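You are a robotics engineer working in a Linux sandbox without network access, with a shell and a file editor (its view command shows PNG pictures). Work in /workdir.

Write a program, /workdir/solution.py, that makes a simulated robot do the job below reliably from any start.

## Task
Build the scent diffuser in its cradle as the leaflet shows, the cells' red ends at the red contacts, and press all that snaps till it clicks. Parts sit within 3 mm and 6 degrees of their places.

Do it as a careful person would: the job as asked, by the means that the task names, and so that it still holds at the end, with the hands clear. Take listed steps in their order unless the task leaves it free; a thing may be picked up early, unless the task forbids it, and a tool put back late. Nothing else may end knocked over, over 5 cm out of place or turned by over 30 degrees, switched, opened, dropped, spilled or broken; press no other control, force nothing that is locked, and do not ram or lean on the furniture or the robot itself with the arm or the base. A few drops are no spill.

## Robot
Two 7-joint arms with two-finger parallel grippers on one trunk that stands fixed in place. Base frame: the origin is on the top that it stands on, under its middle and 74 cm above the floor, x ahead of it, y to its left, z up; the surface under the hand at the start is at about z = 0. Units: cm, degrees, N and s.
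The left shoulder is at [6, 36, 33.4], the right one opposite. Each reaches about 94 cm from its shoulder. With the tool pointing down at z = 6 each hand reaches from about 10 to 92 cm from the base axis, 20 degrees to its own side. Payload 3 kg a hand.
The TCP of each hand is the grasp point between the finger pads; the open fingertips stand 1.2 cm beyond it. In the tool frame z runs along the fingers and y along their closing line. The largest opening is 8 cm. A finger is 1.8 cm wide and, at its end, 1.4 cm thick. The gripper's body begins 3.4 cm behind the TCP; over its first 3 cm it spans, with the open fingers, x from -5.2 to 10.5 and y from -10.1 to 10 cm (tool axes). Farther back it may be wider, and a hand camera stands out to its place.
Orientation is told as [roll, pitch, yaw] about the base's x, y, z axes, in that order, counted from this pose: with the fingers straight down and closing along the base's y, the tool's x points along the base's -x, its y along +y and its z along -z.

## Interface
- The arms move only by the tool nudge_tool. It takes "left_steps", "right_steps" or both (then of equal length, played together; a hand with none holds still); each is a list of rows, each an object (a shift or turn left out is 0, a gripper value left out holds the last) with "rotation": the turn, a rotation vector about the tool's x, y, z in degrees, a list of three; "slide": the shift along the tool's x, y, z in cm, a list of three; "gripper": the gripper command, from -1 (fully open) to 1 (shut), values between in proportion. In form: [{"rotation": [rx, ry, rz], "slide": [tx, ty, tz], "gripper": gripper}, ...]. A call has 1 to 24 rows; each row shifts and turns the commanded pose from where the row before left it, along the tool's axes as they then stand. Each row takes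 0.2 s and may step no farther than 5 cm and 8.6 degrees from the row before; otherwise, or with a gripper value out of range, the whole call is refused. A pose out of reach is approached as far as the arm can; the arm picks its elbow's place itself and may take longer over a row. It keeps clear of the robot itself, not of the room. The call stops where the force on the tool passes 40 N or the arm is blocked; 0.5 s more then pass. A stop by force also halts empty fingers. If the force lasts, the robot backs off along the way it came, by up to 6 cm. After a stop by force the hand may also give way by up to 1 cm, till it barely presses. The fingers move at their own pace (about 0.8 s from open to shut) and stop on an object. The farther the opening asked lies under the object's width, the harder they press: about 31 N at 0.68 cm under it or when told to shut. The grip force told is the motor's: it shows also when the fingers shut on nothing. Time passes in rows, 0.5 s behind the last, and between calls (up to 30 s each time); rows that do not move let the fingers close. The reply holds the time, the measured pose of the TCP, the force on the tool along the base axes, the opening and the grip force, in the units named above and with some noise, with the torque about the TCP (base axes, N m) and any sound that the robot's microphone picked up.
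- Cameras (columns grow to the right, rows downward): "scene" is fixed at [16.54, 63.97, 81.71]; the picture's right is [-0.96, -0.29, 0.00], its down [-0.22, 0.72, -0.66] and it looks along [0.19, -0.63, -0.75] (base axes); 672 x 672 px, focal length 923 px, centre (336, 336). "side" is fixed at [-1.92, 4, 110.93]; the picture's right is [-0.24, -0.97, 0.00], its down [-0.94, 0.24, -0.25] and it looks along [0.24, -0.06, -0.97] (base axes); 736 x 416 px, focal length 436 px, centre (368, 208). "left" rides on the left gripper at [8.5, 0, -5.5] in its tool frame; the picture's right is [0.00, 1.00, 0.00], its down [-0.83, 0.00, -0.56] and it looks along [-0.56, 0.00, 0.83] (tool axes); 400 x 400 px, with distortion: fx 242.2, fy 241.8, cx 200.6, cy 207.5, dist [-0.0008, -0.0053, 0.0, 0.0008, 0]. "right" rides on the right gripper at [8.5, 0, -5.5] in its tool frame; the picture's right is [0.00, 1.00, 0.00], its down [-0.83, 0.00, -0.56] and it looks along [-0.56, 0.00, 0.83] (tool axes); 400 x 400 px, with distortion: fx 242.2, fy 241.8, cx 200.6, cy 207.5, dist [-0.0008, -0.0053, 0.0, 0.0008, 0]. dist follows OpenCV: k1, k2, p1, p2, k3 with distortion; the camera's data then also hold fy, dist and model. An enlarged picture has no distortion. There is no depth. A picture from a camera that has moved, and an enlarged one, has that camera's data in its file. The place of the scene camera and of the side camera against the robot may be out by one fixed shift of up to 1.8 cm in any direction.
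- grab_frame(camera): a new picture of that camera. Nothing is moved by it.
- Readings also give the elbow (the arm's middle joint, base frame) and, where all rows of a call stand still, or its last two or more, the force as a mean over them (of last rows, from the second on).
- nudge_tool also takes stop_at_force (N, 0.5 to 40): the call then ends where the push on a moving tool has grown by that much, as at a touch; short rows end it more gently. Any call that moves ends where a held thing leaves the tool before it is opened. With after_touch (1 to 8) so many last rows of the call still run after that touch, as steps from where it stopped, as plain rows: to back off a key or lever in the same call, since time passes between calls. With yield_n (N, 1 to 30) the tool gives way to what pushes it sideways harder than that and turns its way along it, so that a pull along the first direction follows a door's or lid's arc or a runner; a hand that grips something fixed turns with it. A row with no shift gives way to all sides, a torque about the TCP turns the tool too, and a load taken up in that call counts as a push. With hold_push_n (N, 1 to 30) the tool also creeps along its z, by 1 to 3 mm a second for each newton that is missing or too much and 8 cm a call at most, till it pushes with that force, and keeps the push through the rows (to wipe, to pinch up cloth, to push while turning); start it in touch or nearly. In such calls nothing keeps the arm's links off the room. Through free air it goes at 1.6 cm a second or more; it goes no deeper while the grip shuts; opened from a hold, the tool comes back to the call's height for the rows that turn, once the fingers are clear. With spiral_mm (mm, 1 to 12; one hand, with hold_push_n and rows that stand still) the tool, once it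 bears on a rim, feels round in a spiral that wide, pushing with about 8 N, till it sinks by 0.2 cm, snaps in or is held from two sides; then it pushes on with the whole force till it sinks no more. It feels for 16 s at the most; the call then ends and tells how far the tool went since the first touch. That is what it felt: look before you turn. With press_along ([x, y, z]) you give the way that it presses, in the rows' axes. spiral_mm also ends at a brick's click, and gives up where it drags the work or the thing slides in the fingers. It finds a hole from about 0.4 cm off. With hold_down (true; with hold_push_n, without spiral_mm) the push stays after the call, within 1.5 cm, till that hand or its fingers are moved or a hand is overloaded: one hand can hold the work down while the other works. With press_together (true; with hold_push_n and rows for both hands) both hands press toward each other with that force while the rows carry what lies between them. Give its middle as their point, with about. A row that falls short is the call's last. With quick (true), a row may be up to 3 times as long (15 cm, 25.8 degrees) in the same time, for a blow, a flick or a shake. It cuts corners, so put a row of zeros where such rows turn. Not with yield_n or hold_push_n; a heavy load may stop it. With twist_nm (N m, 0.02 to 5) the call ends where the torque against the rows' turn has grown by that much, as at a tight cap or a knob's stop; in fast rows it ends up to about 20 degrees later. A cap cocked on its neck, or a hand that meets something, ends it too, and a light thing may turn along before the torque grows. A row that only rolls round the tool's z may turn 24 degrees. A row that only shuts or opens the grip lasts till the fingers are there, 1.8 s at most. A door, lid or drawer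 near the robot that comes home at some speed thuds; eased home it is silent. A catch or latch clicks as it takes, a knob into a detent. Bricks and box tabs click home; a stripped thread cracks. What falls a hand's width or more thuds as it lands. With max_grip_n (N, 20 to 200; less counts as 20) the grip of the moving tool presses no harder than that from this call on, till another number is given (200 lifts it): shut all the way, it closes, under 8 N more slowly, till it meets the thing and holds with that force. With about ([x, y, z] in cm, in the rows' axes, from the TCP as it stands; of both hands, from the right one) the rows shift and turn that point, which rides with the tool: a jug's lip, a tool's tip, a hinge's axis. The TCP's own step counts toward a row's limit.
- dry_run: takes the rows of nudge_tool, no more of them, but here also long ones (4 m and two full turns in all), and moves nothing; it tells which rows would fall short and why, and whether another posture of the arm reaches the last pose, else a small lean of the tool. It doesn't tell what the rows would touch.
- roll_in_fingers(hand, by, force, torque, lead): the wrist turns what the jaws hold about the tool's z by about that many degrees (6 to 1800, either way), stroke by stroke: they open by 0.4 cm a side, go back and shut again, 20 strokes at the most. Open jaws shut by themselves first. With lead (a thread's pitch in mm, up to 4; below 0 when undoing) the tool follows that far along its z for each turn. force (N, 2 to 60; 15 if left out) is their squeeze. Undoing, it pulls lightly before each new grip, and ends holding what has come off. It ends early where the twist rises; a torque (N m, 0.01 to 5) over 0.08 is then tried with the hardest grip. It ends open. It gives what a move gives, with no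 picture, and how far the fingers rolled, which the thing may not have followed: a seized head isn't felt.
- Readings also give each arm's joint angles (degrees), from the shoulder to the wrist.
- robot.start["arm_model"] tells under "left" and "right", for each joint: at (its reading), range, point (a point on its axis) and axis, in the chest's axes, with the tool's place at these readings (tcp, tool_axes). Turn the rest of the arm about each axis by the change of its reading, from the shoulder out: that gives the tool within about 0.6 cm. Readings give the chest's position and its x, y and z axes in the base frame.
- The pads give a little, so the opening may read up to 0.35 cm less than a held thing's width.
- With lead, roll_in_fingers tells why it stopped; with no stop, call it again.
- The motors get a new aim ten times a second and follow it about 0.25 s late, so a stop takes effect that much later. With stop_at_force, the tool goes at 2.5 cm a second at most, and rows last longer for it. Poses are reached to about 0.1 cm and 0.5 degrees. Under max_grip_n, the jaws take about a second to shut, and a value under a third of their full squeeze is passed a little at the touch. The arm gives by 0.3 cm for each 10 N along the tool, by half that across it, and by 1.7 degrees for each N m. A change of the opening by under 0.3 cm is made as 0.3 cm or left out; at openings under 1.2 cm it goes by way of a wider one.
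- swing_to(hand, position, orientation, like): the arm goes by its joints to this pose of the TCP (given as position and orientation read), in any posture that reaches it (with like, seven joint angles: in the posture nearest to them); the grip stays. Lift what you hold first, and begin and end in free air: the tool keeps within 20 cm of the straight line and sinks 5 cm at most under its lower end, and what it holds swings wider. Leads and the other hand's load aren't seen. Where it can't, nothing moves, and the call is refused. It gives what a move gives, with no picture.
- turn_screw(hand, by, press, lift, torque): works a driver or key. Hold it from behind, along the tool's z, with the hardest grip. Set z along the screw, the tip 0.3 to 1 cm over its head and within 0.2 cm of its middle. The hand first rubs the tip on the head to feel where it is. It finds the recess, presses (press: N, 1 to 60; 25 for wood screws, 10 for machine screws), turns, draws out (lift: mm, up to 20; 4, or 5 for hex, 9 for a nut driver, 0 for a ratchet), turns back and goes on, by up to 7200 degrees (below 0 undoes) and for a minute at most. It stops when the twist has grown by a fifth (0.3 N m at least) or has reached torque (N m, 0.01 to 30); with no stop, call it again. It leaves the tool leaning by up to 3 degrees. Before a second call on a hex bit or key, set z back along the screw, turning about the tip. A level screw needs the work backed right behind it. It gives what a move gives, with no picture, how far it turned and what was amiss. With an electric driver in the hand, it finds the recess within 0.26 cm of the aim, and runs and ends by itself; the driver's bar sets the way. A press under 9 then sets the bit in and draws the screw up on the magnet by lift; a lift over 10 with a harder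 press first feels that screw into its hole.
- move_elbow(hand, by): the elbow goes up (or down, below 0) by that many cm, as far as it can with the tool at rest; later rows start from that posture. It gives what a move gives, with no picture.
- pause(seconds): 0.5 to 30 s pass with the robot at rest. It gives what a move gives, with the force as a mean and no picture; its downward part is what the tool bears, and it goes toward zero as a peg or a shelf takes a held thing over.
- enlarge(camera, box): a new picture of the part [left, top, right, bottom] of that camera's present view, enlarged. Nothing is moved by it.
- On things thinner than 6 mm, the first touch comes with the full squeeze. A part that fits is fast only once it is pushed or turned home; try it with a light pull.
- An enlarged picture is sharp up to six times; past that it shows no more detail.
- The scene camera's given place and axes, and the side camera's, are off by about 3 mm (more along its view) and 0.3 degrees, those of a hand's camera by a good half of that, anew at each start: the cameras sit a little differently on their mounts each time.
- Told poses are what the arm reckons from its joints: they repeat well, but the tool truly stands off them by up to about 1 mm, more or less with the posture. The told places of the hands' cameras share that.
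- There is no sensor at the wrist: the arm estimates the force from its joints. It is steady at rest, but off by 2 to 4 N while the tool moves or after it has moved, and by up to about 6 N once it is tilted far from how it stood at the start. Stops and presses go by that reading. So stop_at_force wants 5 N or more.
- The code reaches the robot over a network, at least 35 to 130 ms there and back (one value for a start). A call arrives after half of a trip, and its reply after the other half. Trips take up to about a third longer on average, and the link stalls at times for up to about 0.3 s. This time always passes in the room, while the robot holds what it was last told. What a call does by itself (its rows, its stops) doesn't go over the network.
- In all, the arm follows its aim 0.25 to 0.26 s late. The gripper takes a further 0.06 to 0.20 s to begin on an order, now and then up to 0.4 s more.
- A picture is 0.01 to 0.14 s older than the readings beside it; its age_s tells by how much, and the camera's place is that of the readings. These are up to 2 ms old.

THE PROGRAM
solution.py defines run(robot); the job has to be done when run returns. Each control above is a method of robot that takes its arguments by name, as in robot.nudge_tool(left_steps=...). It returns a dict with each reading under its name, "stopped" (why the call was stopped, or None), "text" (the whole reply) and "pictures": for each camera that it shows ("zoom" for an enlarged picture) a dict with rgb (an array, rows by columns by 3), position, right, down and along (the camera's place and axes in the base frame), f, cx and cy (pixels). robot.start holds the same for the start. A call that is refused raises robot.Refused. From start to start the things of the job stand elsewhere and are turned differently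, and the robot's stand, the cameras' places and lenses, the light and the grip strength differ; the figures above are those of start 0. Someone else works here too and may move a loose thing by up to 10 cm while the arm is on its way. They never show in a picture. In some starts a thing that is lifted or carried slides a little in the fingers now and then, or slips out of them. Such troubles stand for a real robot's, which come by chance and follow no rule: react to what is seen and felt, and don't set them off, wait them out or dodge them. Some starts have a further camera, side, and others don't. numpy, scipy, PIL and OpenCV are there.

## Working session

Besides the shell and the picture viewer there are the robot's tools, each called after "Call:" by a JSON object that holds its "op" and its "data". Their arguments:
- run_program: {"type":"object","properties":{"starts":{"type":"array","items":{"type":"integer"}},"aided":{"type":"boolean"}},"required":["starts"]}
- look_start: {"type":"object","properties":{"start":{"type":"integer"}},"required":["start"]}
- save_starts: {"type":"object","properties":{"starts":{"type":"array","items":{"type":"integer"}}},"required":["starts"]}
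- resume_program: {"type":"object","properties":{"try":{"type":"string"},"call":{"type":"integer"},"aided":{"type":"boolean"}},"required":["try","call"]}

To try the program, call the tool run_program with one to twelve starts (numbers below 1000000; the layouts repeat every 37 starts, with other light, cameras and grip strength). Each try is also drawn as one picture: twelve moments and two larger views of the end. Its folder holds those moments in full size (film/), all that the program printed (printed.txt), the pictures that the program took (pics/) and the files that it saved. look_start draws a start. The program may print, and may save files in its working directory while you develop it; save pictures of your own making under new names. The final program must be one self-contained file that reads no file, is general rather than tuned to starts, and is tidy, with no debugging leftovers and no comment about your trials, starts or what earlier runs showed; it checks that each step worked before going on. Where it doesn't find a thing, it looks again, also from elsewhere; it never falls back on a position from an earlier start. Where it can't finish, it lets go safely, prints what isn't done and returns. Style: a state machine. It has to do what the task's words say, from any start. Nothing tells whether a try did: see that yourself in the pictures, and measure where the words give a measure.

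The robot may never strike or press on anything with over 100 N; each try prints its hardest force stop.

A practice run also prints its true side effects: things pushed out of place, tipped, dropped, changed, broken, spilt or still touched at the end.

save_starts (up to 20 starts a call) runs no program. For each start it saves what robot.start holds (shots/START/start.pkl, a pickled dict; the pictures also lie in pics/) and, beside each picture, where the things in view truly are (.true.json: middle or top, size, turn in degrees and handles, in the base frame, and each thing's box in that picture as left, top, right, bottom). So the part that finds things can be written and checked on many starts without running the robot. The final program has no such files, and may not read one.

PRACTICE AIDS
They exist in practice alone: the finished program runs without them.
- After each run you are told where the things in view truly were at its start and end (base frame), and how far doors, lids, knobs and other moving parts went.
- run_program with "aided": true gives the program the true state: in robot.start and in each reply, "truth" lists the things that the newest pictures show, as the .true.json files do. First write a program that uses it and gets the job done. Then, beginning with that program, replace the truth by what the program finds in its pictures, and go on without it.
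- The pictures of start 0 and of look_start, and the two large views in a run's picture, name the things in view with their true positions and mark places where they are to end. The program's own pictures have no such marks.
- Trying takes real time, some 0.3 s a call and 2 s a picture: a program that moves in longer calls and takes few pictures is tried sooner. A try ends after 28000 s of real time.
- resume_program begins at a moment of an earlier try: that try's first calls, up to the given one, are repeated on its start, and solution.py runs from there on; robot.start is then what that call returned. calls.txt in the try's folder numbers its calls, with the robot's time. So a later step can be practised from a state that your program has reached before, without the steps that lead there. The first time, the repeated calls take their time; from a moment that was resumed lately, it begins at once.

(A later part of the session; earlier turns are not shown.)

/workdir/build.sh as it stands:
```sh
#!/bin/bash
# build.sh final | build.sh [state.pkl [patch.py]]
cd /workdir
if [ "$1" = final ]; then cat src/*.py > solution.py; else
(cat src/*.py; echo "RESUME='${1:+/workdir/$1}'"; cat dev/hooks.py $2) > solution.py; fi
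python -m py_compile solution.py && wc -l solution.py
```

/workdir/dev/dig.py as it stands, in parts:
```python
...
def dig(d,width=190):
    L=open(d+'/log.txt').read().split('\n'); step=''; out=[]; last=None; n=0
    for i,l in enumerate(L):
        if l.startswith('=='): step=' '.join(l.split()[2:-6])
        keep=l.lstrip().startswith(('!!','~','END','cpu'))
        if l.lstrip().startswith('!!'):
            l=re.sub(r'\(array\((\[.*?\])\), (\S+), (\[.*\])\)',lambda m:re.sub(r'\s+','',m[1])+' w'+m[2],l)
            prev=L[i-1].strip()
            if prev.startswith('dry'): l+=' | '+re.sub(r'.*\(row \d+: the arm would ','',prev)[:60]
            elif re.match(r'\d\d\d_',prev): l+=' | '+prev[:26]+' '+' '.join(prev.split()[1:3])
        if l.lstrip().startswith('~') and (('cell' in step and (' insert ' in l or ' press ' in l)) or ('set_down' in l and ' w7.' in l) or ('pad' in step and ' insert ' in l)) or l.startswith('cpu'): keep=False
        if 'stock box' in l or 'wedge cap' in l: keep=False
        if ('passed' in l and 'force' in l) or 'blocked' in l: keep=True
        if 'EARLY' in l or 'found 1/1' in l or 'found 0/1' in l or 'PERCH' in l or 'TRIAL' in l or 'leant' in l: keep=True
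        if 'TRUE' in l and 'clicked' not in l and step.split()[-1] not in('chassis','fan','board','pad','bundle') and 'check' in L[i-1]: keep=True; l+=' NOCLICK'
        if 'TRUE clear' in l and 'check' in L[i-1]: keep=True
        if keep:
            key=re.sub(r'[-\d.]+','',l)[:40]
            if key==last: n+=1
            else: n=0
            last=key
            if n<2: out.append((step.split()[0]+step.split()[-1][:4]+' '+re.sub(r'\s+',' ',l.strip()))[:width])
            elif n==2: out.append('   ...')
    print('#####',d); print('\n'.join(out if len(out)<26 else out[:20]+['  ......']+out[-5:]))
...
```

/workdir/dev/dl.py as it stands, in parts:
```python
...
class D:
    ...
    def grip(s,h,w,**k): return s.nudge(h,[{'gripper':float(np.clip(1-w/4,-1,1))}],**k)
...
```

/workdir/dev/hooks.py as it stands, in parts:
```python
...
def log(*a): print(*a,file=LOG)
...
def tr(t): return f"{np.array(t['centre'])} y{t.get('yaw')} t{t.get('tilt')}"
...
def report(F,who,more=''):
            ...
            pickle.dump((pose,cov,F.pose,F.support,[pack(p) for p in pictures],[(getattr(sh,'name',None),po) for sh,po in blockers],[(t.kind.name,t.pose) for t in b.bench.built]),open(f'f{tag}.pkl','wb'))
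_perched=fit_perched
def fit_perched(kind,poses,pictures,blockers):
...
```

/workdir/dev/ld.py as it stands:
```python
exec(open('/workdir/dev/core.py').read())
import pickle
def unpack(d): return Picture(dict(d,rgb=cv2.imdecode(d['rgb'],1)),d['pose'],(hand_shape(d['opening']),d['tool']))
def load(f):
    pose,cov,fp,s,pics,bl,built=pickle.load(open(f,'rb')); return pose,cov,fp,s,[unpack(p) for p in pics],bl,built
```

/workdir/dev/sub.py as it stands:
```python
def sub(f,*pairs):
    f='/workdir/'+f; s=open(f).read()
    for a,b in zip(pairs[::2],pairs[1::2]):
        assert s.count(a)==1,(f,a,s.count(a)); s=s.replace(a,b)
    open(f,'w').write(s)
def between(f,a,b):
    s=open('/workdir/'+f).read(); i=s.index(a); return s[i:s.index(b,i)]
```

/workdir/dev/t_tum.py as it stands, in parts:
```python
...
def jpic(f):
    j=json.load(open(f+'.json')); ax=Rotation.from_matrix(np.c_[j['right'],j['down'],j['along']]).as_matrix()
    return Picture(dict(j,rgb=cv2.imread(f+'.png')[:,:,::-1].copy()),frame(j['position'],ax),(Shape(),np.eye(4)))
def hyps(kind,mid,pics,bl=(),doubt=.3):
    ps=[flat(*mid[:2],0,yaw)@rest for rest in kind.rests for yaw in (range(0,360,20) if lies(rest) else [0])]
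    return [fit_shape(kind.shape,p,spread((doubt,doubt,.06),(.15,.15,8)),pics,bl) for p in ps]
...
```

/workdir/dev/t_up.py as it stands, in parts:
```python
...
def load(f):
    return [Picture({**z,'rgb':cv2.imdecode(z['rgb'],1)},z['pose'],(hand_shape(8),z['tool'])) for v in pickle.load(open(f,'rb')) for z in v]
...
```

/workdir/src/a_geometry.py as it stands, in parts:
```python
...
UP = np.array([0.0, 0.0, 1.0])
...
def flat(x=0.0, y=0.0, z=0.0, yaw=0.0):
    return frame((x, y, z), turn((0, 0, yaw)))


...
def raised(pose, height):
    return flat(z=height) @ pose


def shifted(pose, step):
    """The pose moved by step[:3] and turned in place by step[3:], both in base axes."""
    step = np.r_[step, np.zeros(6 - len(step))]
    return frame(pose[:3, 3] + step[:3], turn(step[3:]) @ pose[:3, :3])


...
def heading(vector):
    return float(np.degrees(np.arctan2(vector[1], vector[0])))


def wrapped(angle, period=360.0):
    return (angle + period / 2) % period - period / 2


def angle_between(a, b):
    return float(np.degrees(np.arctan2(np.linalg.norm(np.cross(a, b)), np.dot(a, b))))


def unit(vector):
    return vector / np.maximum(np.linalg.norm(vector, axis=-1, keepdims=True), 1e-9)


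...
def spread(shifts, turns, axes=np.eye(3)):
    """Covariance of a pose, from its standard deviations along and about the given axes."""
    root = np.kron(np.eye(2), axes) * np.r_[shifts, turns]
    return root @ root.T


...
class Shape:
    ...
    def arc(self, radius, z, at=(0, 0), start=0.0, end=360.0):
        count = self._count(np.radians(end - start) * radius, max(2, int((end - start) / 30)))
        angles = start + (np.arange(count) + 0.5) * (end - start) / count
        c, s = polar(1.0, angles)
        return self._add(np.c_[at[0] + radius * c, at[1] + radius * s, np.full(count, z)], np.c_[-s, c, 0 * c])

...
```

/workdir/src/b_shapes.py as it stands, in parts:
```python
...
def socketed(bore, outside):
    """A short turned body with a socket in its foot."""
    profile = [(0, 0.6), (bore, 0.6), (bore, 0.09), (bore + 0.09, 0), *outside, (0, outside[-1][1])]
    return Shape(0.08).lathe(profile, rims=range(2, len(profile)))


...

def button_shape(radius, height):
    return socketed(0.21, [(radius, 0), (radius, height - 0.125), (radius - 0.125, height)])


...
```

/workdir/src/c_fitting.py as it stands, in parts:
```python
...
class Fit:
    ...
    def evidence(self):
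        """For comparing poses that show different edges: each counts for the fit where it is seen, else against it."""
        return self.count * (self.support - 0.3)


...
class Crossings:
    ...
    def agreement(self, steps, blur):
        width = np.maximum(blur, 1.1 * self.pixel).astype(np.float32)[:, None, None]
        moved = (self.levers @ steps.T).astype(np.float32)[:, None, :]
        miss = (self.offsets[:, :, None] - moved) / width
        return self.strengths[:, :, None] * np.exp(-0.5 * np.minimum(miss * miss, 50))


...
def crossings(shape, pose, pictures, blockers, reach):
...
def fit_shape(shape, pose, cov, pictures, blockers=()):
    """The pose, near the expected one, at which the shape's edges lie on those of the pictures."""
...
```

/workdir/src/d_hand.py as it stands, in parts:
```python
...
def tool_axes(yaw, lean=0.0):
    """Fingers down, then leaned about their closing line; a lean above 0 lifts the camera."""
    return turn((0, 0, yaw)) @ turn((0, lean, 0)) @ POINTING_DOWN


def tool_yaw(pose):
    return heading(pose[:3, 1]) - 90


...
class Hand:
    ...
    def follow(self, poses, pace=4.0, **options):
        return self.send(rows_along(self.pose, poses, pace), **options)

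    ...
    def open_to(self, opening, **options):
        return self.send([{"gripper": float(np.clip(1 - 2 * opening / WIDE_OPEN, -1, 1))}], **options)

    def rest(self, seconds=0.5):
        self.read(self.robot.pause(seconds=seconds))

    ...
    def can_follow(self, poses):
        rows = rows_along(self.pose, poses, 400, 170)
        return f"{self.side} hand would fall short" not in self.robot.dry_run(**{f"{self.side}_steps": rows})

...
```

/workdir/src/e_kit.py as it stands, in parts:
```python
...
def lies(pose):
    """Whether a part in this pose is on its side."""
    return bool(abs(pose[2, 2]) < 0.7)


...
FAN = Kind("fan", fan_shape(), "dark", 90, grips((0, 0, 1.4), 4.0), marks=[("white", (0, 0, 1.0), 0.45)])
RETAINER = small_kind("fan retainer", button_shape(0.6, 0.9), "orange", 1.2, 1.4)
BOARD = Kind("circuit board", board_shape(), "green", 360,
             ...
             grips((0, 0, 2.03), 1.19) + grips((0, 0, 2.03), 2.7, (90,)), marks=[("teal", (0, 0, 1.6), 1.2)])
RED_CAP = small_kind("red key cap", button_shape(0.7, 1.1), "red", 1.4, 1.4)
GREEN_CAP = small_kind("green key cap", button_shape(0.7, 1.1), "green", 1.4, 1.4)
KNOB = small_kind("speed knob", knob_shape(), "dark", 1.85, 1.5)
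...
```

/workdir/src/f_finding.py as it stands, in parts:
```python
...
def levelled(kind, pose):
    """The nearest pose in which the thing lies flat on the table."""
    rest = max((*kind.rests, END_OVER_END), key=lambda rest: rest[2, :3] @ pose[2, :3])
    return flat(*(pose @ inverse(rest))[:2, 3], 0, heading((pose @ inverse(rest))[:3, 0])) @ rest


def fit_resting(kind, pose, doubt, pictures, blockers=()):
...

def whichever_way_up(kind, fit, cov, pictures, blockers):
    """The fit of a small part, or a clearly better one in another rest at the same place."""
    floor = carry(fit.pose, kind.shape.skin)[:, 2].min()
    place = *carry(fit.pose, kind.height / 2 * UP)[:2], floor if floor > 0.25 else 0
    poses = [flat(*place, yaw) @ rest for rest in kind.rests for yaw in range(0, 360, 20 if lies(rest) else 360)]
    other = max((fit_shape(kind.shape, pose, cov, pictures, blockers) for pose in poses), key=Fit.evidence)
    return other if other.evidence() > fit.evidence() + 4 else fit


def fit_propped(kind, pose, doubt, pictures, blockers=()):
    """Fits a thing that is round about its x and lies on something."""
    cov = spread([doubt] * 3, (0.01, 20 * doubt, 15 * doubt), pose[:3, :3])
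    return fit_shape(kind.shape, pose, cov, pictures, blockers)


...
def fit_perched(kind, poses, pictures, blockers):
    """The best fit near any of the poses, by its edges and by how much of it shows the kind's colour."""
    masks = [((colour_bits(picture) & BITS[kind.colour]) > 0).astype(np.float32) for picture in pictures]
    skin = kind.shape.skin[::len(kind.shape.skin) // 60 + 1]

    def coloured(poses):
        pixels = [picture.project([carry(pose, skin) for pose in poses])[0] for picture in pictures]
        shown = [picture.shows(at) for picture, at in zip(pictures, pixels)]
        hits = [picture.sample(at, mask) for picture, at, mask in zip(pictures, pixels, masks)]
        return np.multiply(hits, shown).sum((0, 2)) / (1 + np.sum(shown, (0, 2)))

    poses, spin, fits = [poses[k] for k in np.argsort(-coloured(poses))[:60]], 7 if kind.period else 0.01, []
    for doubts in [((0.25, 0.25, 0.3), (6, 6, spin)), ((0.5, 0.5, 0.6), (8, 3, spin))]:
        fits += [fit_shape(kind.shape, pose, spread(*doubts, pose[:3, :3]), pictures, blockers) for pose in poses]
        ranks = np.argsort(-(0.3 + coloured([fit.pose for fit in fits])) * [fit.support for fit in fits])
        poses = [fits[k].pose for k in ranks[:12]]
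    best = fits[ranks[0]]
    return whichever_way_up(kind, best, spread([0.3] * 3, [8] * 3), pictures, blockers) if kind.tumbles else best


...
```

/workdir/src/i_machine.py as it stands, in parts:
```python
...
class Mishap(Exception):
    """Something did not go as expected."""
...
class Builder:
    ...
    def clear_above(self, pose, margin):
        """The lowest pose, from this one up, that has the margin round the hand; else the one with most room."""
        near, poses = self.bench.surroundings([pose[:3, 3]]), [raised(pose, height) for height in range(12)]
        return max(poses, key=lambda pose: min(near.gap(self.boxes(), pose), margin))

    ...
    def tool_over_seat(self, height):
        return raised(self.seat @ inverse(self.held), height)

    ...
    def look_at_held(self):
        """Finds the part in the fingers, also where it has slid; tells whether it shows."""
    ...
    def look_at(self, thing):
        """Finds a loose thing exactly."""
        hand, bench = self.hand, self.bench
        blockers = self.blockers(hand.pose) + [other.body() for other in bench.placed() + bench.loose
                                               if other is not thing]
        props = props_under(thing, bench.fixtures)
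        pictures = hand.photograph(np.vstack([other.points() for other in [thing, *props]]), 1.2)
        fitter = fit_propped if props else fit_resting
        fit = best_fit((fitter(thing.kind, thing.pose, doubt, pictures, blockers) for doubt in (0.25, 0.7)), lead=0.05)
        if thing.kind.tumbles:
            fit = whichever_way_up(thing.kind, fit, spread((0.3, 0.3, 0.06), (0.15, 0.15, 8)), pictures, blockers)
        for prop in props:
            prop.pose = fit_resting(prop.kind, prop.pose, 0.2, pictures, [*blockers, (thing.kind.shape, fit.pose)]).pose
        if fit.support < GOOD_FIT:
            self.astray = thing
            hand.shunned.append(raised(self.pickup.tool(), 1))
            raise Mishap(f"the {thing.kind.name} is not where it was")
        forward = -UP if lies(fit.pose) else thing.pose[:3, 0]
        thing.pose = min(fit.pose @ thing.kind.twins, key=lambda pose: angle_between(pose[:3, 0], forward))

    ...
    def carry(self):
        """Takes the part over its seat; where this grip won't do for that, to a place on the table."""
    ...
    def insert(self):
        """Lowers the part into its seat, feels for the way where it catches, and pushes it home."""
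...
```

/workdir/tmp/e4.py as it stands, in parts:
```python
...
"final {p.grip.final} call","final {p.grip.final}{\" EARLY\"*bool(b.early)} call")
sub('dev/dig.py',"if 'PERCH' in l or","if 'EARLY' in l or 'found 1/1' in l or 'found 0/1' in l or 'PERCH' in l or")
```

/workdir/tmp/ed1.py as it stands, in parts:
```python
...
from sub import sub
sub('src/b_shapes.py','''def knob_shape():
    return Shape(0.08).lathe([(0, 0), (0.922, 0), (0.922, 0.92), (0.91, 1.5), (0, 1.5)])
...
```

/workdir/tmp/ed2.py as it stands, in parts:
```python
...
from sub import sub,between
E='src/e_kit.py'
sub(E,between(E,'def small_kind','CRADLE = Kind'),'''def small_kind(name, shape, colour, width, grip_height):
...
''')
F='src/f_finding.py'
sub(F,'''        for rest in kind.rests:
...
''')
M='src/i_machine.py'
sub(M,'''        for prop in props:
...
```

View /workdir/tmp/m.png

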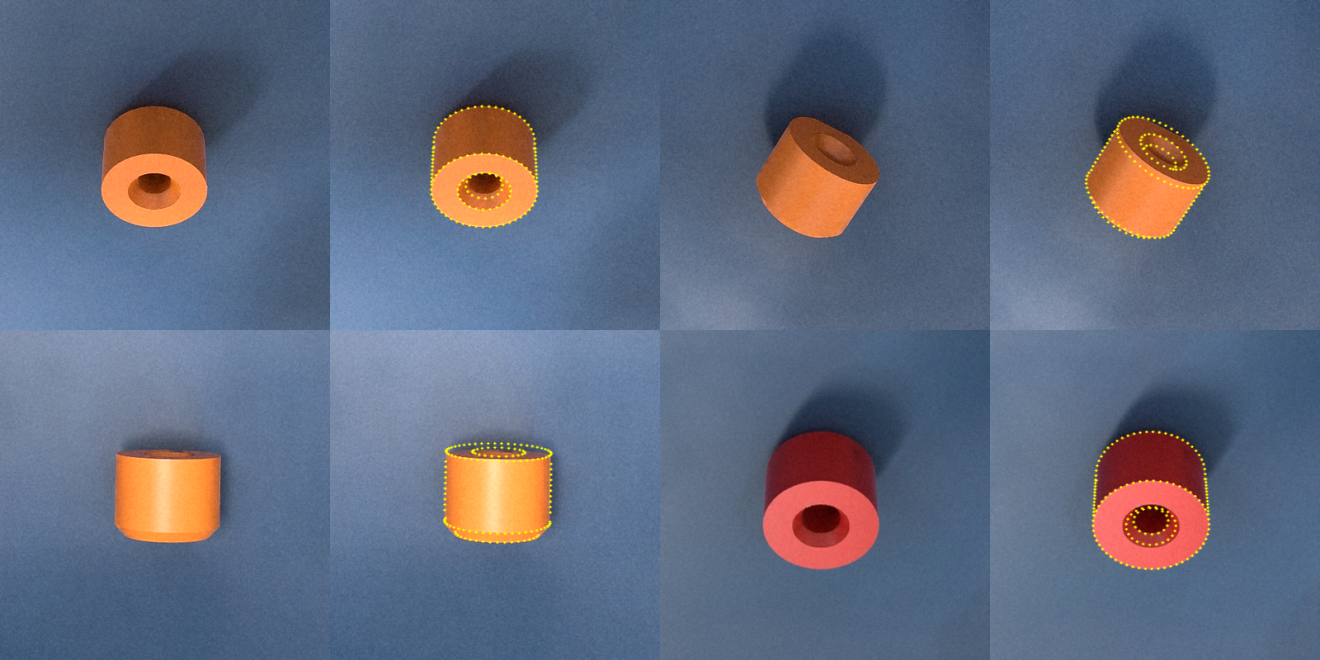

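```bash
cd /workdir/dev && cat > t_tum4.py <<'EOF'
from t_tum import *
D={RETAINER:[],RED_CAP:[],KNOB:[]}
fs=glob.glob('/workdir/runs/051*/f*_approach_at.pkl')+glob.glob('/workdir/runs/049_start1019/f0[7-9]*cap_approach_at.pkl')
for f in fs:
    pose,cov,fp,s,pics,bl,built=load(f); kind=RETAINER if 'retainer' in f else KNOB if 'knob' in f else RED_CAP
    F=hyps(kind,carry(fp,kind.height/2*UP),pics,[pics[0].hand]); B=max(F,key=Fit.evidence)
    B=fit_shape(kind.shape,B.pose,spread([.05]*3,[3]*3),pics)
    if B.support>.5 and unit(pics[0].eye-B.pose[:3,3])@B.pose[:3,2]<-.35: D[kind].append((B.pose,pics))
for n in(1180,1336,1572):
    p=jpic(f'/workdir/runs/050_start2012/pics/{n}_zoom'); D[KNOB].append((max(hyps(KNOB,(33.7,12.7),[p]),key=Fit.evidence).pose,[p]))
def sup(r,z,data):
    sh=Shape(.05).arc(r,z); v=[]
    for po,pics in data:
        c=crossings(sh,po,pics,[],.05); v.append(c.agreement(np.zeros((1,6)),1.2*np.median(c.pixel)).max(1).mean())
    return np.mean(v)
for kind,data in D.items():
    print(kind.name,len(data)); rs=np.arange(.24,.48,.01); v=[sup(r,0,data) for r in rs]; ro=rs[np.argmax(v)]; print('  outer',ro.round(3),np.round(max(v),2))
    g=[(round(sup(r,z,data),2),round(r,3),round(z,3)) for r in np.arange(.12,ro-.04,.01) for z in np.arange(.04,.3,.015)]; print('  inner',[tuple(map(float,x)) for x in sorted(g)[::-1][:3]])
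EOF
python t_tum4.py
```

```text
fan retainer 5
  outer 0.29 0.68
  inner [(0.4399999976158142, 0.18, 0.145), (0.41999998688697815, 0.19, 0.145), (0.41999998688697815, 0.18, 0.13)]
red key cap 15
  outer 0.35 0.57
  inner [(0.46000000834465027, 0.23, 0.13), (0.44999998807907104, 0.23, 0.145), (0.44999998807907104, 0.22, 0.13)]
speed knob 3
  outer 0.42 0.62
  inner [(0.4699999988079071, 0.28, 0.13), (0.44999998807907104, 0.27, 0.13), (0.4399999976158142, 0.29, 0.145)]
```

```bash
cd /workdir && cat > tmp/ed3.py <<'EOF'
import sys; sys.path.insert(0,'/workdir/dev')
from sub import sub,between
sub('src/b_shapes.py','(bore, 0.09), (bore + 0.09, 0)','(bore, 0.125), (bore + 0.125, 0)','def button_shape(radius, height):\n    return socketed(0.21,','def button_shape(radius, height, bore):\n    return socketed(bore,')
sub('src/e_kit.py','button_shape(0.6, 0.9)','button_shape(0.6, 0.9, 0.17)','button_shape(0.7, 1.1), "red"','button_shape(0.7, 1.1, 0.225), "red"','button_shape(0.7, 1.1), "green"','button_shape(0.7, 1.1, 0.225), "green"')
F='src/f_finding.py'
sub(F,between(F,'def whichever_way_up','def fit_propped'),'''def whichever_way_up(kind, fit, pictures, blockers):
    """The fit of a small part, or a clearly better one in any of its rests at the same place."""
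    floor = carry(fit.pose, kind.shape.skin)[:, 2].min()
    perched = floor > 0.25
    place = *carry(fit.pose, kind.height / 2 * UP)[:2], floor * perched
    cov = spread((0.3, 0.3, 0.3), (8, 8, 8)) if perched else spread((0.3, 0.3, 0.06), (2.5, 2.5, 8))
    poses = [flat(*place, yaw) @ rest for rest in kind.rests for yaw in range(0, 360, 20 if lies(rest) else 360)]
    other = max((fit_shape(kind.shape, pose, cov, pictures, blockers) for pose in poses), key=Fit.evidence)
    other.pose = other.pose if perched else levelled(kind, other.pose)
    return other if other.evidence() > fit.evidence() + 4 else fit


''','''    best = fits[ranks[0]]
    return whichever_way_up(kind, best, spread([0.3] * 3, [8] * 3), pictures, blockers) if kind.tumbles else best
''','''    return whichever_way_up(kind, fits[ranks[0]], pictures, blockers) if kind.tumbles else fits[ranks[0]]
''')
sub('src/i_machine.py','whichever_way_up(thing.kind, fit, spread((0.3, 0.3, 0.06), (0.15, 0.15, 8)), pictures, blockers)','whichever_way_up(thing.kind, fit, pictures, blockers)')
sub('dev/hooks.py',"_perched=fit_perched","""_which=whichever_way_up
def whichever_way_up(kind,fit,*a):
    F=_which(kind,fit,*a); ts=G.get('truth',{}).get(kind.name,[]); t=ts and min(ts,key=lambda x:np.linalg.norm(x['centre']-F.pose[:3,3]))
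    if F is not fit or F.pose[2,2]<.9 or (t and t['tilt']>20): log(f"    WAY {kind.name.split()[-1]} was {fit.evidence():.0f} t{angle_between(fit.pose[:3,2],UP):.0f} now {F.evidence():.0f} t{angle_between(F.pose[:3,2],UP):.0f} y{wrapped(heading(F.pose[:3,2])+90):.0f} at {carry(F.pose,kind.height/2*UP)}",t and tr(t))
    if F is not fit: report(F,'way')
    return F
_perched=fit_perched""")
sub('dev/dig.py',"if 'EARLY' in l or","if 'EARLY' in l or 'WAY' in l or")
EOF
python tmp/ed3.py && ./build.sh && cd dev && cat > t_tum5.py <<'EOF'
from t_tum import *
from multiprocessing import Pool
def one(f):
    pose,cov,fp,s,pics,bl,built=load(f); name=os.path.basename(f).split('_')[1]
    if name=='cap' and len(built)>13: return None
    kind={'retainer':RETAINER,'knob':KNOB,'cap':RED_CAP}[name]; bl=[pics[0].hand]
    up=fit_resting(kind,flat(*carry(fp,kind.height/2*UP)[:2]),.25,pics,bl)
    head=fit_shape(kind.shape,flat(*up.pose[:2,3])@kind.rests[2],spread((.3,.3,.06),(2.5,2.5,8)),pics,bl)
    return name,f[14:-16],up.evidence(),head.evidence()
fs=[f for r in('044','045','046','049','051') for n in('retainer','cap','knob') for f in sorted(glob.glob(f'/workdir/runs/{r}*/f*_{n}_approach_at.pkl'))]
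with Pool(2) as P: R=[r for r in P.map(one,fs) if r]
for n in('retainer','cap','knob'):
    r=[x for x in R if x[0]==n and max(x[2:])>(18 if n=='knob' else 38)]; r.sort(key=lambda x:x[2]-x[3]); print(n,len(r),'median',np.median([x[2:4] for x in r],0).round(0))
    for x in r[:6]: print('  %s up %.0f head %.0f'%x[1:])
EOF
python t_tum5.py; cd ..; grep -h "TRIAL" runs/04[4-9]*/log.txt | awk '{$1="";print}' | sed 's/\[ *[-0-9. ]*\] y.* t/ t/' | sort | tr '\n' ';' | cut -c1-2500; grep -l "NOCLICK" /dev/null; for r in 044 045 046 049; do python dev/dig.py $r | grep -B30 NOCLICK | grep -E "#####|NOCLICK" | grep -B1 NOCLICK; done
```

```text
2471 solution.py
retainer 103 median [65. 44.]
  051_start2018/f028_retainer up 26 head 49
  051_start2018/f026_retainer up 50 head 71
  049_start1009/f022_retainer up 57 head 45
  045_start139/f024_retainer up 56 head 43
  044_start139/f022_retainer up 58 head 45
  049_start1027/f022_retainer up 57 head 43
cap 91 median [72. 47.]
  051_start2018/f041_cap up 52 head 76
  046_start141/f061_cap up 65 head 50
  046_start115/f064_cap up 59 head 42
  049_start1033/f071_cap up 59 head 41
  044_start117/f064_cap up 66 head 49
  049_start1033/f065_cap up 67 head 48
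knob 54 median [39. 27.]
  044_start117/f076_knob up 29 head 27
  051_start2018/f023_knob up 19 head 16
  044_start137/f079_knob up 24 head 21
  046_start137/f089_knob up 22 head 18
  046_start141/f073_knob up 26 head 23
  044_start99/f081_knob up 33 head 27
 [-0.01, 0.11]  t0; [-0.01, 0.11]  t0; [-0.01, 0.12]  t0; [-0.01, 0.1]  t0; [-0.01, 0.1]  t0; [-0.01, 0.1]  t0; [-0.011, 0.1]  t0; [-0.011]  t180; [-0.01]  t180; [-0.01]  t180; [-0.01]  t180; [-0.01]  t180; [-0.01]  t180; [-0.01]  t180; [-0.02, 0.12]  t0; [-0.02, 0.12]  t0; [-0.02, 0.14]  t0; [-0.02, 0.1]  t0; [-0.02]  t180; [-0.02]  t180; [-0.02]  t180; [-0.02]  t180; [-0.03, 0.12]  t0; [-0.03, 0.14]  t0; [-0.03]  t180; [-0.03]  t180; [-0.03]  t180; [0.0, 0.09]  t0; [0.01, 0.11]  t0; [0.01]  t180; [0.01]  t180; [0.09]  t0; [0.09]  t0; [0.0]  t180; [0.101]  t0; [0.11]  t0; [0.11]  t0; [0.11]  t0; [0.11]  t0; [0.11]  t0; [0.12]  t0; [0.12]  t0; [0.12]  t0; [0.12]  t0; [0.12]  t0; [0.12]  t0; [0.13]  t0; [0.1]  t0; [0.1]  t0; [0.1]  t0;
##### /workdir/runs/045_start107
13cup TRUE turret cup [5.26 0.01 5.6 ] y69 t0 NOCLICK
16cap TRUE vent cap NOCLICK
--
##### /workdir/runs/045_start123
13cup TRUE turret cup [ 5.21 -0.01 5.6 ] y72 t0 NOCLICK
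##### /workdir/runs/045_start138
8hatc TRUE battery hatch [-5.1 0.51 4.6 ] y-177 t0 NOCLICK
8hatc TRUE battery hatch [-5.1 0.51 4.6 ] y-177 t0 NOCLICK
##### /workdir/runs/049_start131
2reta TRUE fan retainer [7.19 1.59 3. ] y168 t0 NOCLICK
```

```bash
cd /workdir && grep -E "TRIAL|TRUE clear" runs/045_start107/log.txt; awk '/== step 16/{f=1} f' runs/045_start107/log.txt | sed 's/  */ /g' | cut -c1-170 | tail -32; cat > dev/p_drop2.py <<'EOF'
def patch(b):
    if int(os.getcwd().split('start')[-1].split('/')[0] if 'start' in os.getcwd() else 0)<0: return
    rng=np.random.default_rng(int(abs(b.hands[0].pose[:3,3].sum())*1000)); done=set(); real=b.align
    def align():
        st,h=b.step,b.hand
        if st not in done and st.kind.tumbles:
            done.add(st)
            if rng.random()<.6:
                off=rng.normal(size=2)*rng.choice([.5,1.6,4.5]); lean=rng.choice([-20,35,48,48])
                b.look_at_held(); h.follow([raised(h.pose,3)],2.)
                goal=shifted(b.tool_over_seat(st.depth+2),(*off,0)); goal[:3,:3]=tool_axes(tool_yaw(goal),lean); goal=b.clear_above(goal,.4)
                if h.can_follow([raised(goal,3),goal]): h.follow([raised(goal,3),goal],2.)
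                h.open_to(b.pickup.grip.width+1.2); h.rest(1.); h.dropped=True
                raise Mishap(f'TEST DROP {off} {lean}')
        return real()
    b.align=align
EOF
./build.sh
```

```text
    TRUE clear sleeve [-4.4  12.63  2.8 ] y12 t180 
    TRIAL [0.01] [-4.5  12.63  2.8 ] y11 t180
    TRUE clear sleeve [-32.78   8.69   2.2 ] y40 t90 
    TRUE clear sleeve [-36.15  22.78   2.8 ] y-161 t0 
    TRIAL [0.01, 0.11] [-36.05  22.88   2.8 ] y-161 t0
    TRUE clear sleeve [20.12  9.04  2.2 ] y-140 t90 
    TRUE clear sleeve [20.32  9.04  2.8 ] y-123 t0 
    TRIAL [0.12] [20.22  9.04  2.8 ] y-122 t0
    TRUE clear sleeve [ 5.62 -0.05  9.1 ] y163 t0 clicked
== step 16 vent cap call 1936 t 1943 real 2780
 plan cap left cost 0.2 at [ 49.97 -15.73 1.9 ] yaw -26 lean 0 final True call 1936
 145_cap_approach_at s0.71 n435 p4 d[ 0.01 0.12 -0.08 0.22 -0.16 0.11]
 146_cap_carry_held s0.73 n387 p4 d[ 0.02 -0.08 -0. 0.55 0.05 -0.51]
 carry cost 0.2 seat [17.8, 14.7, 45.5, 131.4, -17.1, 38.8, -104.5]
 147_cap_align_held s0.77 n386 p4 d[ 0.06 -0.01 0.26 -0.88 0.28 1.85] #1 of [0.36 0.77 0.77 0.19]
 !! align: TEST DROP [-0.25 -0.26] call 1974 t 1978 (array([ 29.18, -11.7 , 18.28]), 6.67, [17.9, 13.7, 46.1, 130.4, -15.1, 40.9, -102.7])
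 found 1/1 in 1s cap(68,-34)0.06
 found 0/1 in 2s 
 148_cap_look_for_perched s0.66 n1277 p12 d[-0.19 -0.41 -0.4 -0.71 0.26 21.27] of 3624 in 28s
 PERCH cap s0.66 at [ 29.59 -11.57 13.6 ] y118 t1 true [] unseen
 149_cap_check_seat s0.61 n443 p4 d[ 0.1 -0.11 0.21 -0.34 -0.31 -0.1 ]
 TRUE vent cap 
 # 2113 row 7 (left hand): touch F[1. 1.4 2.2] w0.0 z3.38
 # 2114 push 10 F[ 0.4 2.4 10.7] w0.0 z3.35
 # 2115 push 18 {'heard': 'snap'} F[ 0.6 2.6 16.4] w0.0 z3.22
 TRUE vent cap clicked
END todo 0 call 2123 t 2146 real 2989
cpu 406.741369796 MB 367
2471 solution.py
```

Call:
{"op": "run_program", "data": {"starts": [2000,2018,2030,2012], "aided": true}}

```text
start 2000: the program ran to its end; ended at 2077 s after 1982 calls; force stops 0; side effects: none; picture: runs/052_start2000/film.png
truly, at the start (base frame, cm): diffuser chassis middle [32.4, 31.6, 1.6], turned -98.0 degrees; small fan middle [42.1, 5.5, 0.5], turned 0.0 degrees; circuit board middle [41.1, 34.3, 1.4], turned 114.0 degrees; filter pad middle [29.6, -11.4, 0.5], turned 29.0 degrees; scented tube bundle middle [31.4, -25.4, 3.4], turned 108.0 degrees; fan retainer middle [34.9, 0.3, 0.5], turned 117.0 degrees; fan retainer middle [32.3, 10.1, 0.5], turned -18.0 degrees; battery cell middle [42.2, -2.7, 0.7], turned 62.0 degrees; battery cell middle [46.8, 12.6, 0.7], turned -122.0 degrees; diffuser cover middle [14.0, 4.1, 1.7], turned -84.0 degrees; battery hatch middle [3.6, 15.4, 0.8], turned 5.0 degrees; speed knob middle [11.2, -15.2, 0.8], turned 25.0 degrees; green key cap middle [31.1, 3.2, 0.6], turned 3.0 degrees; red key cap middle [19.7, -16.4, 0.6], turned 5.0 degrees; turret cup middle [20.5, -34.4, 1.7], turned -90.0 degrees; clear sleeve middle [42.6, -13.3, 2.8], turned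 109.0 degrees
truly, at the end (base frame, cm): diffuser chassis middle [24.5, 4.0, 2.2], turned -90.0 degrees; small fan middle [24.5, -1.4, 2.6], turned 90.0 degrees; circuit board middle [24.5, 4.1, 4.0], turned -90.0 degrees; filter pad middle [24.6, -1.5, 4.9], turned 15.0 degrees; scented tube bundle middle [24.6, -1.5, 8.9], turned 126.0 degrees; battery cell middle [25.7, 9.6, 2.9], turned -90.0 degrees; battery cell middle [23.5, 9.6, 3.0], turned -90.0 degrees; diffuser cover middle [24.5, 4.0, 3.2], turned -90.0 degrees; battery hatch middle [24.5, 9.6, 4.8], turned -90.0 degrees; speed knob middle [25.3, 4.1, 5.3], turned -50.0 degrees; green key cap middle [23.2, 5.2, 5.1], turned -64.0 degrees; red key cap middle [23.2, 3.0, 5.1], turned -26.0 degrees; turret cup middle [24.6, -1.5, 6.1], turned 54.0 degrees; clear sleeve middle [24.6, -1.5, 9.7], turned 88.0 degrees; vent cap middle [24.6, -1.5, 13.5], turned -18.0 degrees; wedge cap middle [28.4, 73.2, 1.0], turned -70.0 degrees
The diffuser is built.

start 2018: the program ran to its end; ended at 2482 s after 2290 calls; force stops 0; side effects: none; picture: runs/052_start2018/film.png
truly, at the start (base frame, cm): diffuser chassis middle [25.8, -19.2, 1.6], turned 172.0 degrees; small fan middle [19.4, -35.8, 0.5], turned 75.0 degrees; circuit board middle [29.9, -5.6, 1.4], turned 74.0 degrees; filter pad middle [28.8, -72.5, 0.5], turned 53.0 degrees; scented tube bundle middle [39.9, -68.6, 3.4], turned 111.0 degrees; fan retainer middle [44.6, -11.7, 0.5], turned -161.0 degrees; fan retainer middle [17.1, -11.1, 0.5], turned -17.0 degrees; battery cell middle [43.8, -21.4, 0.9], turned 20.0 degrees; battery cell middle [49.0, -22.1, 1.0], turned -100.0 degrees; diffuser cover middle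 [18.2, -60.7, 1.7], turned 93.0 degrees; battery hatch middle [53.0, -7.6, 0.8], turned 44.0 degrees; speed knob middle [48.4, -14.0, 0.8], turned 55.0 degrees; green key cap middle [46.5, -8.4, 0.6], turned -39.0 degrees; red key cap middle [39.4, -26.2, 0.6], turned -76.0 degrees; turret cup middle [37.9, -57.6, 1.7], turned 128.0 degrees; clear sleeve middle [50.2, -76.2, 2.8], turned -169.0 degrees
truly, at the end (base frame, cm): diffuser chassis middle [29.6, -36.0, 2.2], turned -90.0 degrees; small fan middle [29.6, -41.5, 2.6], turned 90.0 degrees; circuit board middle [29.6, -36.1, 4.0], turned -90.0 degrees; filter pad middle [29.6, -41.6, 4.9], turned -66.0 degrees; scented tube bundle middle [29.6, -41.6, 8.9], turned 127.0 degrees; fan retainer middle [31.2, -43.1, 3.6], turned 80.0 degrees; fan retainer middle [28.0, -39.9, 3.6], turned -17.0 degrees; battery cell middle [30.7, -30.4, 2.9], turned -90.0 degrees; battery cell middle [28.5, -30.4, 2.9], turned -89.0 degrees; diffuser cover middle [29.6, -36.0, 3.2], turned -90.0 degrees; battery hatch middle [29.6, -30.4, 4.8], turned 90.0 degrees; speed knob middle [30.4, -36.0, 5.3], turned 128.0 degrees; green key cap middle [28.3, -35.0, 5.1], turned 169.0 degrees; red key cap middle [28.3, -37.2, 5.1], turned -107.0 degrees; turret cup middle [29.5, -41.5, 6.1], turned 54.0 degrees; clear sleeve middle [29.5, -41.5, 9.7], turned 107.0 degrees
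The diffuser is built.

start 2030: the program ran to its end; ended at 1556 s after 1549 calls; force stops 1, the hardest at 54 N; side effects: none; picture: runs/052_start2030/film.png
truly, at the start (base frame, cm): diffuser chassis middle [28.4, 30.7, 1.6], turned -165.0 degrees; small fan middle [63.6, 36.1, 0.5], turned -93.0 degrees; circuit board middle [40.4, 46.6, 1.4], turned -41.0 degrees; filter pad middle [13.6, 8.1, 0.5], turned 104.0 degrees; scented tube bundle middle [41.4, -19.2, 3.4], turned 67.0 degrees; fan retainer middle [24.7, 40.0, 0.5], turned -17.0 degrees; fan retainer middle [57.0, 39.4, 0.5], turned -18.0 degrees; battery cell middle [40.4, 30.1, 0.7], turned -102.0 degrees; battery cell middle [50.0, 33.8, 0.7], turned -1.0 degrees; diffuser cover middle [14.9, -16.9, 1.7], turned 180.0 degrees; battery hatch middle [50.9, 38.8, 0.8], turned -93.0 degrees; speed knob middle [39.6, 14.0, 0.8], turned -133.0 degrees; green key cap middle [25.4, 1.5, 0.6], turned -73.0 degrees; red key cap middle [50.6, -10.2, 0.6], turned 54.0 degrees; turret cup middle [47.1, 20.3, 1.7], turned -39.0 degrees; clear sleeve middle [53.2, -25.0, 2.8], turned 149.0 degrees
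truly, at the end (base frame, cm): diffuser chassis middle [29.5, 14.1, 2.2], turned -90.0 degrees; small fan middle [29.5, 8.5, 2.6], turned -90.0 degrees; circuit board middle [29.5, 14.0, 4.0], turned -90.0 degrees; filter pad middle [29.6, 8.5, 4.9], turned 45.0 degrees; scented tube bundle middle [29.6, 8.6, 8.9], turned 126.0 degrees; fan retainer middle [31.1, 7.0, 3.6], turned -168.0 degrees; battery cell middle [30.6, 19.7, 2.9], turned -90.0 degrees; battery cell middle [28.4, 19.7, 2.9], turned -90.0 degrees; diffuser cover middle [29.5, 14.1, 3.2], turned -90.0 degrees; battery hatch middle [29.5, 19.7, 4.8], turned -90.0 degrees; speed knob middle [30.3, 14.0, 5.3], turned -118.0 degrees; turret cup middle [29.6, 8.6, 6.1], turned -162.0 degrees; clear sleeve middle [29.6, 8.6, 9.7], turned -104.0 degrees; vent cap middle [29.6, 8.6, 13.5], turned -18.0 degrees; wedge cap middle [33.3, 70.0, 1.0], turned -30.0 degrees; wedge cap middle [33.4, 76.6, 1.0], turned -125.0 degrees
The diffuser is built.

start 2012: the program ran to its end; ended at 1323 s after 1418 calls; force stops 0; side effects: none; picture: runs/052_start2012/film.png
truly, at the start (base frame, cm): diffuser chassis middle [18.6, 20.3, 1.6], turned -75.0 degrees; small fan middle [43.6, -20.5, 0.5], turned 100.0 degrees; circuit board middle [50.4, -1.0, 1.4], turned 29.0 degrees; filter pad middle [58.0, -38.4, 0.5], turned -151.0 degrees; scented tube bundle middle [40.0, -38.6, 3.4], turned 90.0 degrees; fan retainer middle [44.8, 1.2, 0.5], turned 61.0 degrees; fan retainer middle [35.9, 29.2, 0.5], turned -88.0 degrees; battery cell middle [39.8, 1.7, 0.7], turned -74.0 degrees; battery cell middle [49.1, 15.7, 0.7], turned -177.0 degrees; diffuser cover middle [32.5, -28.5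, 1.7], turned -95.0 degrees; battery hatch middle [36.8, 15.6, 0.8], turned 6.0 degrees; speed knob middle [30.3, 17.5, 0.8], turned 104.0 degrees; green key cap middle [38.9, -32.7, 0.6], turned -141.0 degrees; red key cap middle [22.7, -0.6, 0.6], turned -171.0 degrees; turret cup middle [19.7, -30.7, 1.7], turned -172.0 degrees; clear sleeve middle [51.5, -29.3, 2.8], turned 166.0 degrees
truly, at the end (base frame, cm): diffuser chassis middle [29.5, -6.1, 2.2], turned -90.0 degrees; small fan middle [29.5, -11.5, 2.6], turned 90.0 degrees; circuit board middle [29.5, -6.0, 4.0], turned -90.0 degrees; filter pad middle [29.5, -11.6, 4.9], turned -86.0 degrees; scented tube bundle middle [29.5, -11.5, 8.9], turned 126.0 degrees; battery cell middle [30.6, -0.5, 2.9], turned -90.0 degrees; battery cell middle [28.4, -0.4, 2.9], turned -90.0 degrees; diffuser cover middle [29.5, -6.1, 3.2], turned -90.0 degrees; battery hatch middle [29.5, -0.5, 4.8], turned -90.0 degrees; speed knob middle [30.3, -6.0, 5.3], turned -92.0 degrees; green key cap middle [28.2, -4.9, 5.1], turned -156.0 degrees; red key cap middle [28.2, -7.1, 5.1], turned 84.0 degrees; turret cup middle [29.5, -11.6, 6.1], turned -90.0 degrees; clear sleeve middle [29.5, -11.6, 9.7], turned -111.0 degrees; vent cap middle [29.5, -11.6, 13.5], turned -18.0 degrees
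The diffuser is built.
```

```bash
cd /workdir && python dev/dig.py 052 | cut -c1-175; echo; awk '/== step 16/{f=1} f' runs/052_start2000/log.txt | sed 's/  */ /g' | cut -c1-150 | grep "#\|TRUE"; grep -B6 -A4 "passed" runs/052_start2030/log.txt | sed 's/  */ /g' | cut -c1-200
```

```text
##### /workdir/runs/052_start2000
5cell ~ moved #392 approach cell [40.5 5. 0.7] y0.0 t0 -> [36.8 9.9 0.7] y-71.0 t100
5cell ~ moved #393 approach cell [36.8 9.9 0.7] y-71.0 t100 -> [35.5 10.4 0.7] y-71.0 t32
5cell ~ moved #394 approach cell [35.5 10.4 0.7] y-71.0 t32 -> [34.4 11.6 0.7] y-71.0 t6
5cell !! approach: the cell is not where it was call 396 t 406 [40.49,5.01,5.6] w8.0 | 038_cell_approach_at s0.06 s0.06 n184
5cell found 1/1 in 0s cell(35,12)0.39
10cap ~ slid #861 t875.2 (held 3.6s) carry [-0.13 0.05 0.87] -> [0.06 0.61 5.08] [30.7 6.5 0.6] y9.0 t0 w0.0 tcp[30.65 7.13 5.68]
10cap !! carry: the hand was stopped on its way call 861 t 875 [30.65,7.13,5.68] w0.0
15slee TRIAL [-0.019] [13. 15.89 2.8 ] y25 t180
15slee ~ slid #1493 t1557.5 (held 4.4s) set_down [ 1.49 -0.01 1.57] -> [-5.26 -0.02 7.03] [40.4 -6.2 4.4] y-110.0 t102 w5.12 tcp[40.66 -7.52 13.08]
15slee ~ slid #1494 t1558.1 (held 5.0s) set_down [-5.26 -0.02 7.03] -> [-5.53 0.26 9.02] [40.4 -5.2 2.8] y-171.0 t90 w4.32 tcp[40.6 -7.61 13.1 ]
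15slee !! set_down: the hand was stopped on its way call 1494 t 1558 [40.6,-7.61,13.1] w4.32
15slee TRIAL [-0.04] [ 2.4 16.11 2.8 ] y5 t180
15slee TRIAL [-0.04, 0.09] [ 9.4 16.1 2.8] y-177 t0
16cap END todo 0 call 1982 t 2077 real 2095
##### /workdir/runs/052_start2012
15slee !! carry: the hand was stopped on its way call 1061 t 981 [45.3,-23.67,10.91] w0.31
15slee TRIAL [0.08] [ 6.24 16.25 2.8 ] y9 t0
16cap !! carry: the hand was stopped on its way call 1298 t 1209 [38.79,-19.87,15.54] w0.0
16cap found 1/1 in 2s cap(40,-21)0.46
16cap END todo 0 call 1418 t 1323 real 1423
##### /workdir/runs/052_start2018
0chas plan fan right cost 3.0 at [ 19.42 -35.77 1.68] yaw -15 lean 46 final False EARLY call 51
0chas !! check: the part doesn't sit right call 184 t 196 [29.58,-36.28,7.28] w8.01 | 013_chassis_check_seat s0. s0.67 n1381
0chas PERCH chassis s0.53 at [ 29.6 -36.33 2.44] y-90 t2 true ['[ 29.6 -36.3 2.5] y-90.0 t2']
0chas !! check: the part doesn't sit right call 401 t 479 [29.57,-36.31,7.22] w7.96 | 021_chassis_check_seat s0. s0.67 n1369
0chas PERCH chassis s0.50 at [ 29.54 -36.38 2.43] y-90 t2 true ['[ 29.5 -36.3 2.5] y-90.0 t2']
0chas ~ slid #586 t732.0 (held 22.0s) insert [-0.56 0.02 -0.12] -> [-0.45 -0.04 0.26] [ 29.5 -36. 2.2] y-90.0 t0 w6.53 tcp[ 29.54 -35.55 2.46]
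4boar ~ moved #783 grasp circuit board [29.9 -5.6 1.4] y74.0 t0 -> [ 26.1 -10. 1.4] y82.0 t0
4boar ~ moved #784 grasp circuit board [ 26.1 -10. 1.4] y82.0 t0 -> [ 25.3 -11. 1.4] y83.0 t0
4boar !! grasp: the fingers didn't get the part call 793 t 950 [29.5,-5.43,5.5] w7.99
4boar ~ slid #877 t1064.7 (held 7.0s) carry [ 0.29 -0.03 0.11] -> [ 1.7 -0.58 4.85] [ 27.3 -20.3 1.4] y155.0 t0 w0.0 tcp[ 27.46 -22.09 6.25]
4boar !! carry: the hand was stopped on its way call 877 t 1065 [27.46,-22.09,6.25] w0.0
7cove ~ slid #1252 t1437.0 (held 2.7s) set_down [4.22 0. 3.39] -> [ 4.16 -0. 4.03] [ 18.2 -61. 1.7] y93.0 t0 w0.0 tcp[ 18.49 -65.7 5.08]
7cove !! set_down: the hand was stopped on its way call 1252 t 1437 [18.49,-65.7,5.08] w0.0
15slee TRIAL [-0.01] [40.77 19.6 2.8 ] y-89 t180
15slee TRIAL [-0.01, 0.12] [40.88 16. 2.8 ] y-123 t0
15slee ~ slid #2223 t2425.0 (held 39.0s) insert [-1.03 0.01 2.6 ] -> [-0.77 0.02 2.77] [ 29.5 -41.5 9.7] y107.0 t0 w6.23 tcp[ 29.8 -41.59 12.56]
16cap END todo 0 call 2290 t 2482 real 2802
##### /workdir/runs/052_start2030
7cove # 596 push 15 row 5 (left hand): the force on the tool passed its limit at 54 N (the readings are from after the stop) {'heard': 'snap'} F[ 2.5 -3.8 -2.5] w5.77 off[-0.0
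13cup ~ moved #867 grasp turret cup [47.1 20.3 1.7] y-39.0 t0 -> [41.5 22.4 1.7] y-42.0 t0
13cup !! grasp: the fingers didn't get the part call 877 t 888 [47.12,20.32,5.59] w7.96
15slee TRIAL [-0.01] [44.82 29.76 2.8 ] y-25 t180
15slee TRIAL [-0.01, 0.1] [44.82 29.66 2.8 ] y-45 t0
16cap END todo 0 call 1549 t 1556 real 1623

 # 1971 row 8 (right hand): touch F[-1.3 1.1 1.1] w5.41 off[-0.03 -0.04 0.1 ]
 # 1972 push 8 F[-2.5 -1.5 8.1] w5.41 off[-0.01 -0.01 0.07]
 # 1973 push 15 {'heard': 'snap'} F[-2.9 -6.4 15.7] w5.41 off[-0.03 -0.04 -0.03]
 TRUE vent cap clicked
 carry cost 3.5 seat [19.0, 2.7, 14.9, 158.4, 21.9, 15.9, -77.0]
 052_cover_align_held s0.74 n617 p4 d[0.04 0.02 0.04 0.17 0.1 0.02]
 053_cover_align_work s0.53 n852 p6 d[-0.08 -0.14 -0.05 0.14 0.05 0.09]
 054_cover_align_held s0.75 n611 p4 d[-0.03 0.03 -0.06 -0.04 -0.01 -0.06]
 # 594 row 4 (left hand): touch F[0.9 0.8 7.4] w5.77 off[-0.05 0.03 0.2 ]
 # 595 push 8 F[ 2. -1. 4.6] w5.77 off[-0.07 0.05 0.21]
 # 596 push 15 row 5 (left hand): the force on the tool passed its limit at 54 N (the readings are from after the stop) {'heard': 'snap'} F[ 2.5 -3.8 -2.5] w5.77 off[-0.04 0.03 0.1 ]
 TRUE cover [-0.06 0.01 2.6 ] y-0 t0 clicked
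== step 8 battery hatch call 599 t 627 real 682
 plan hatch left cost 0.2 at [50.72 38.84 2.22] yaw -2 lean 15 final True call 599
 055_hatch_approach_at s0.59 n365 p4 d[ 0.12 0.01 -0.07 0.12 0.27 -0.28]
```

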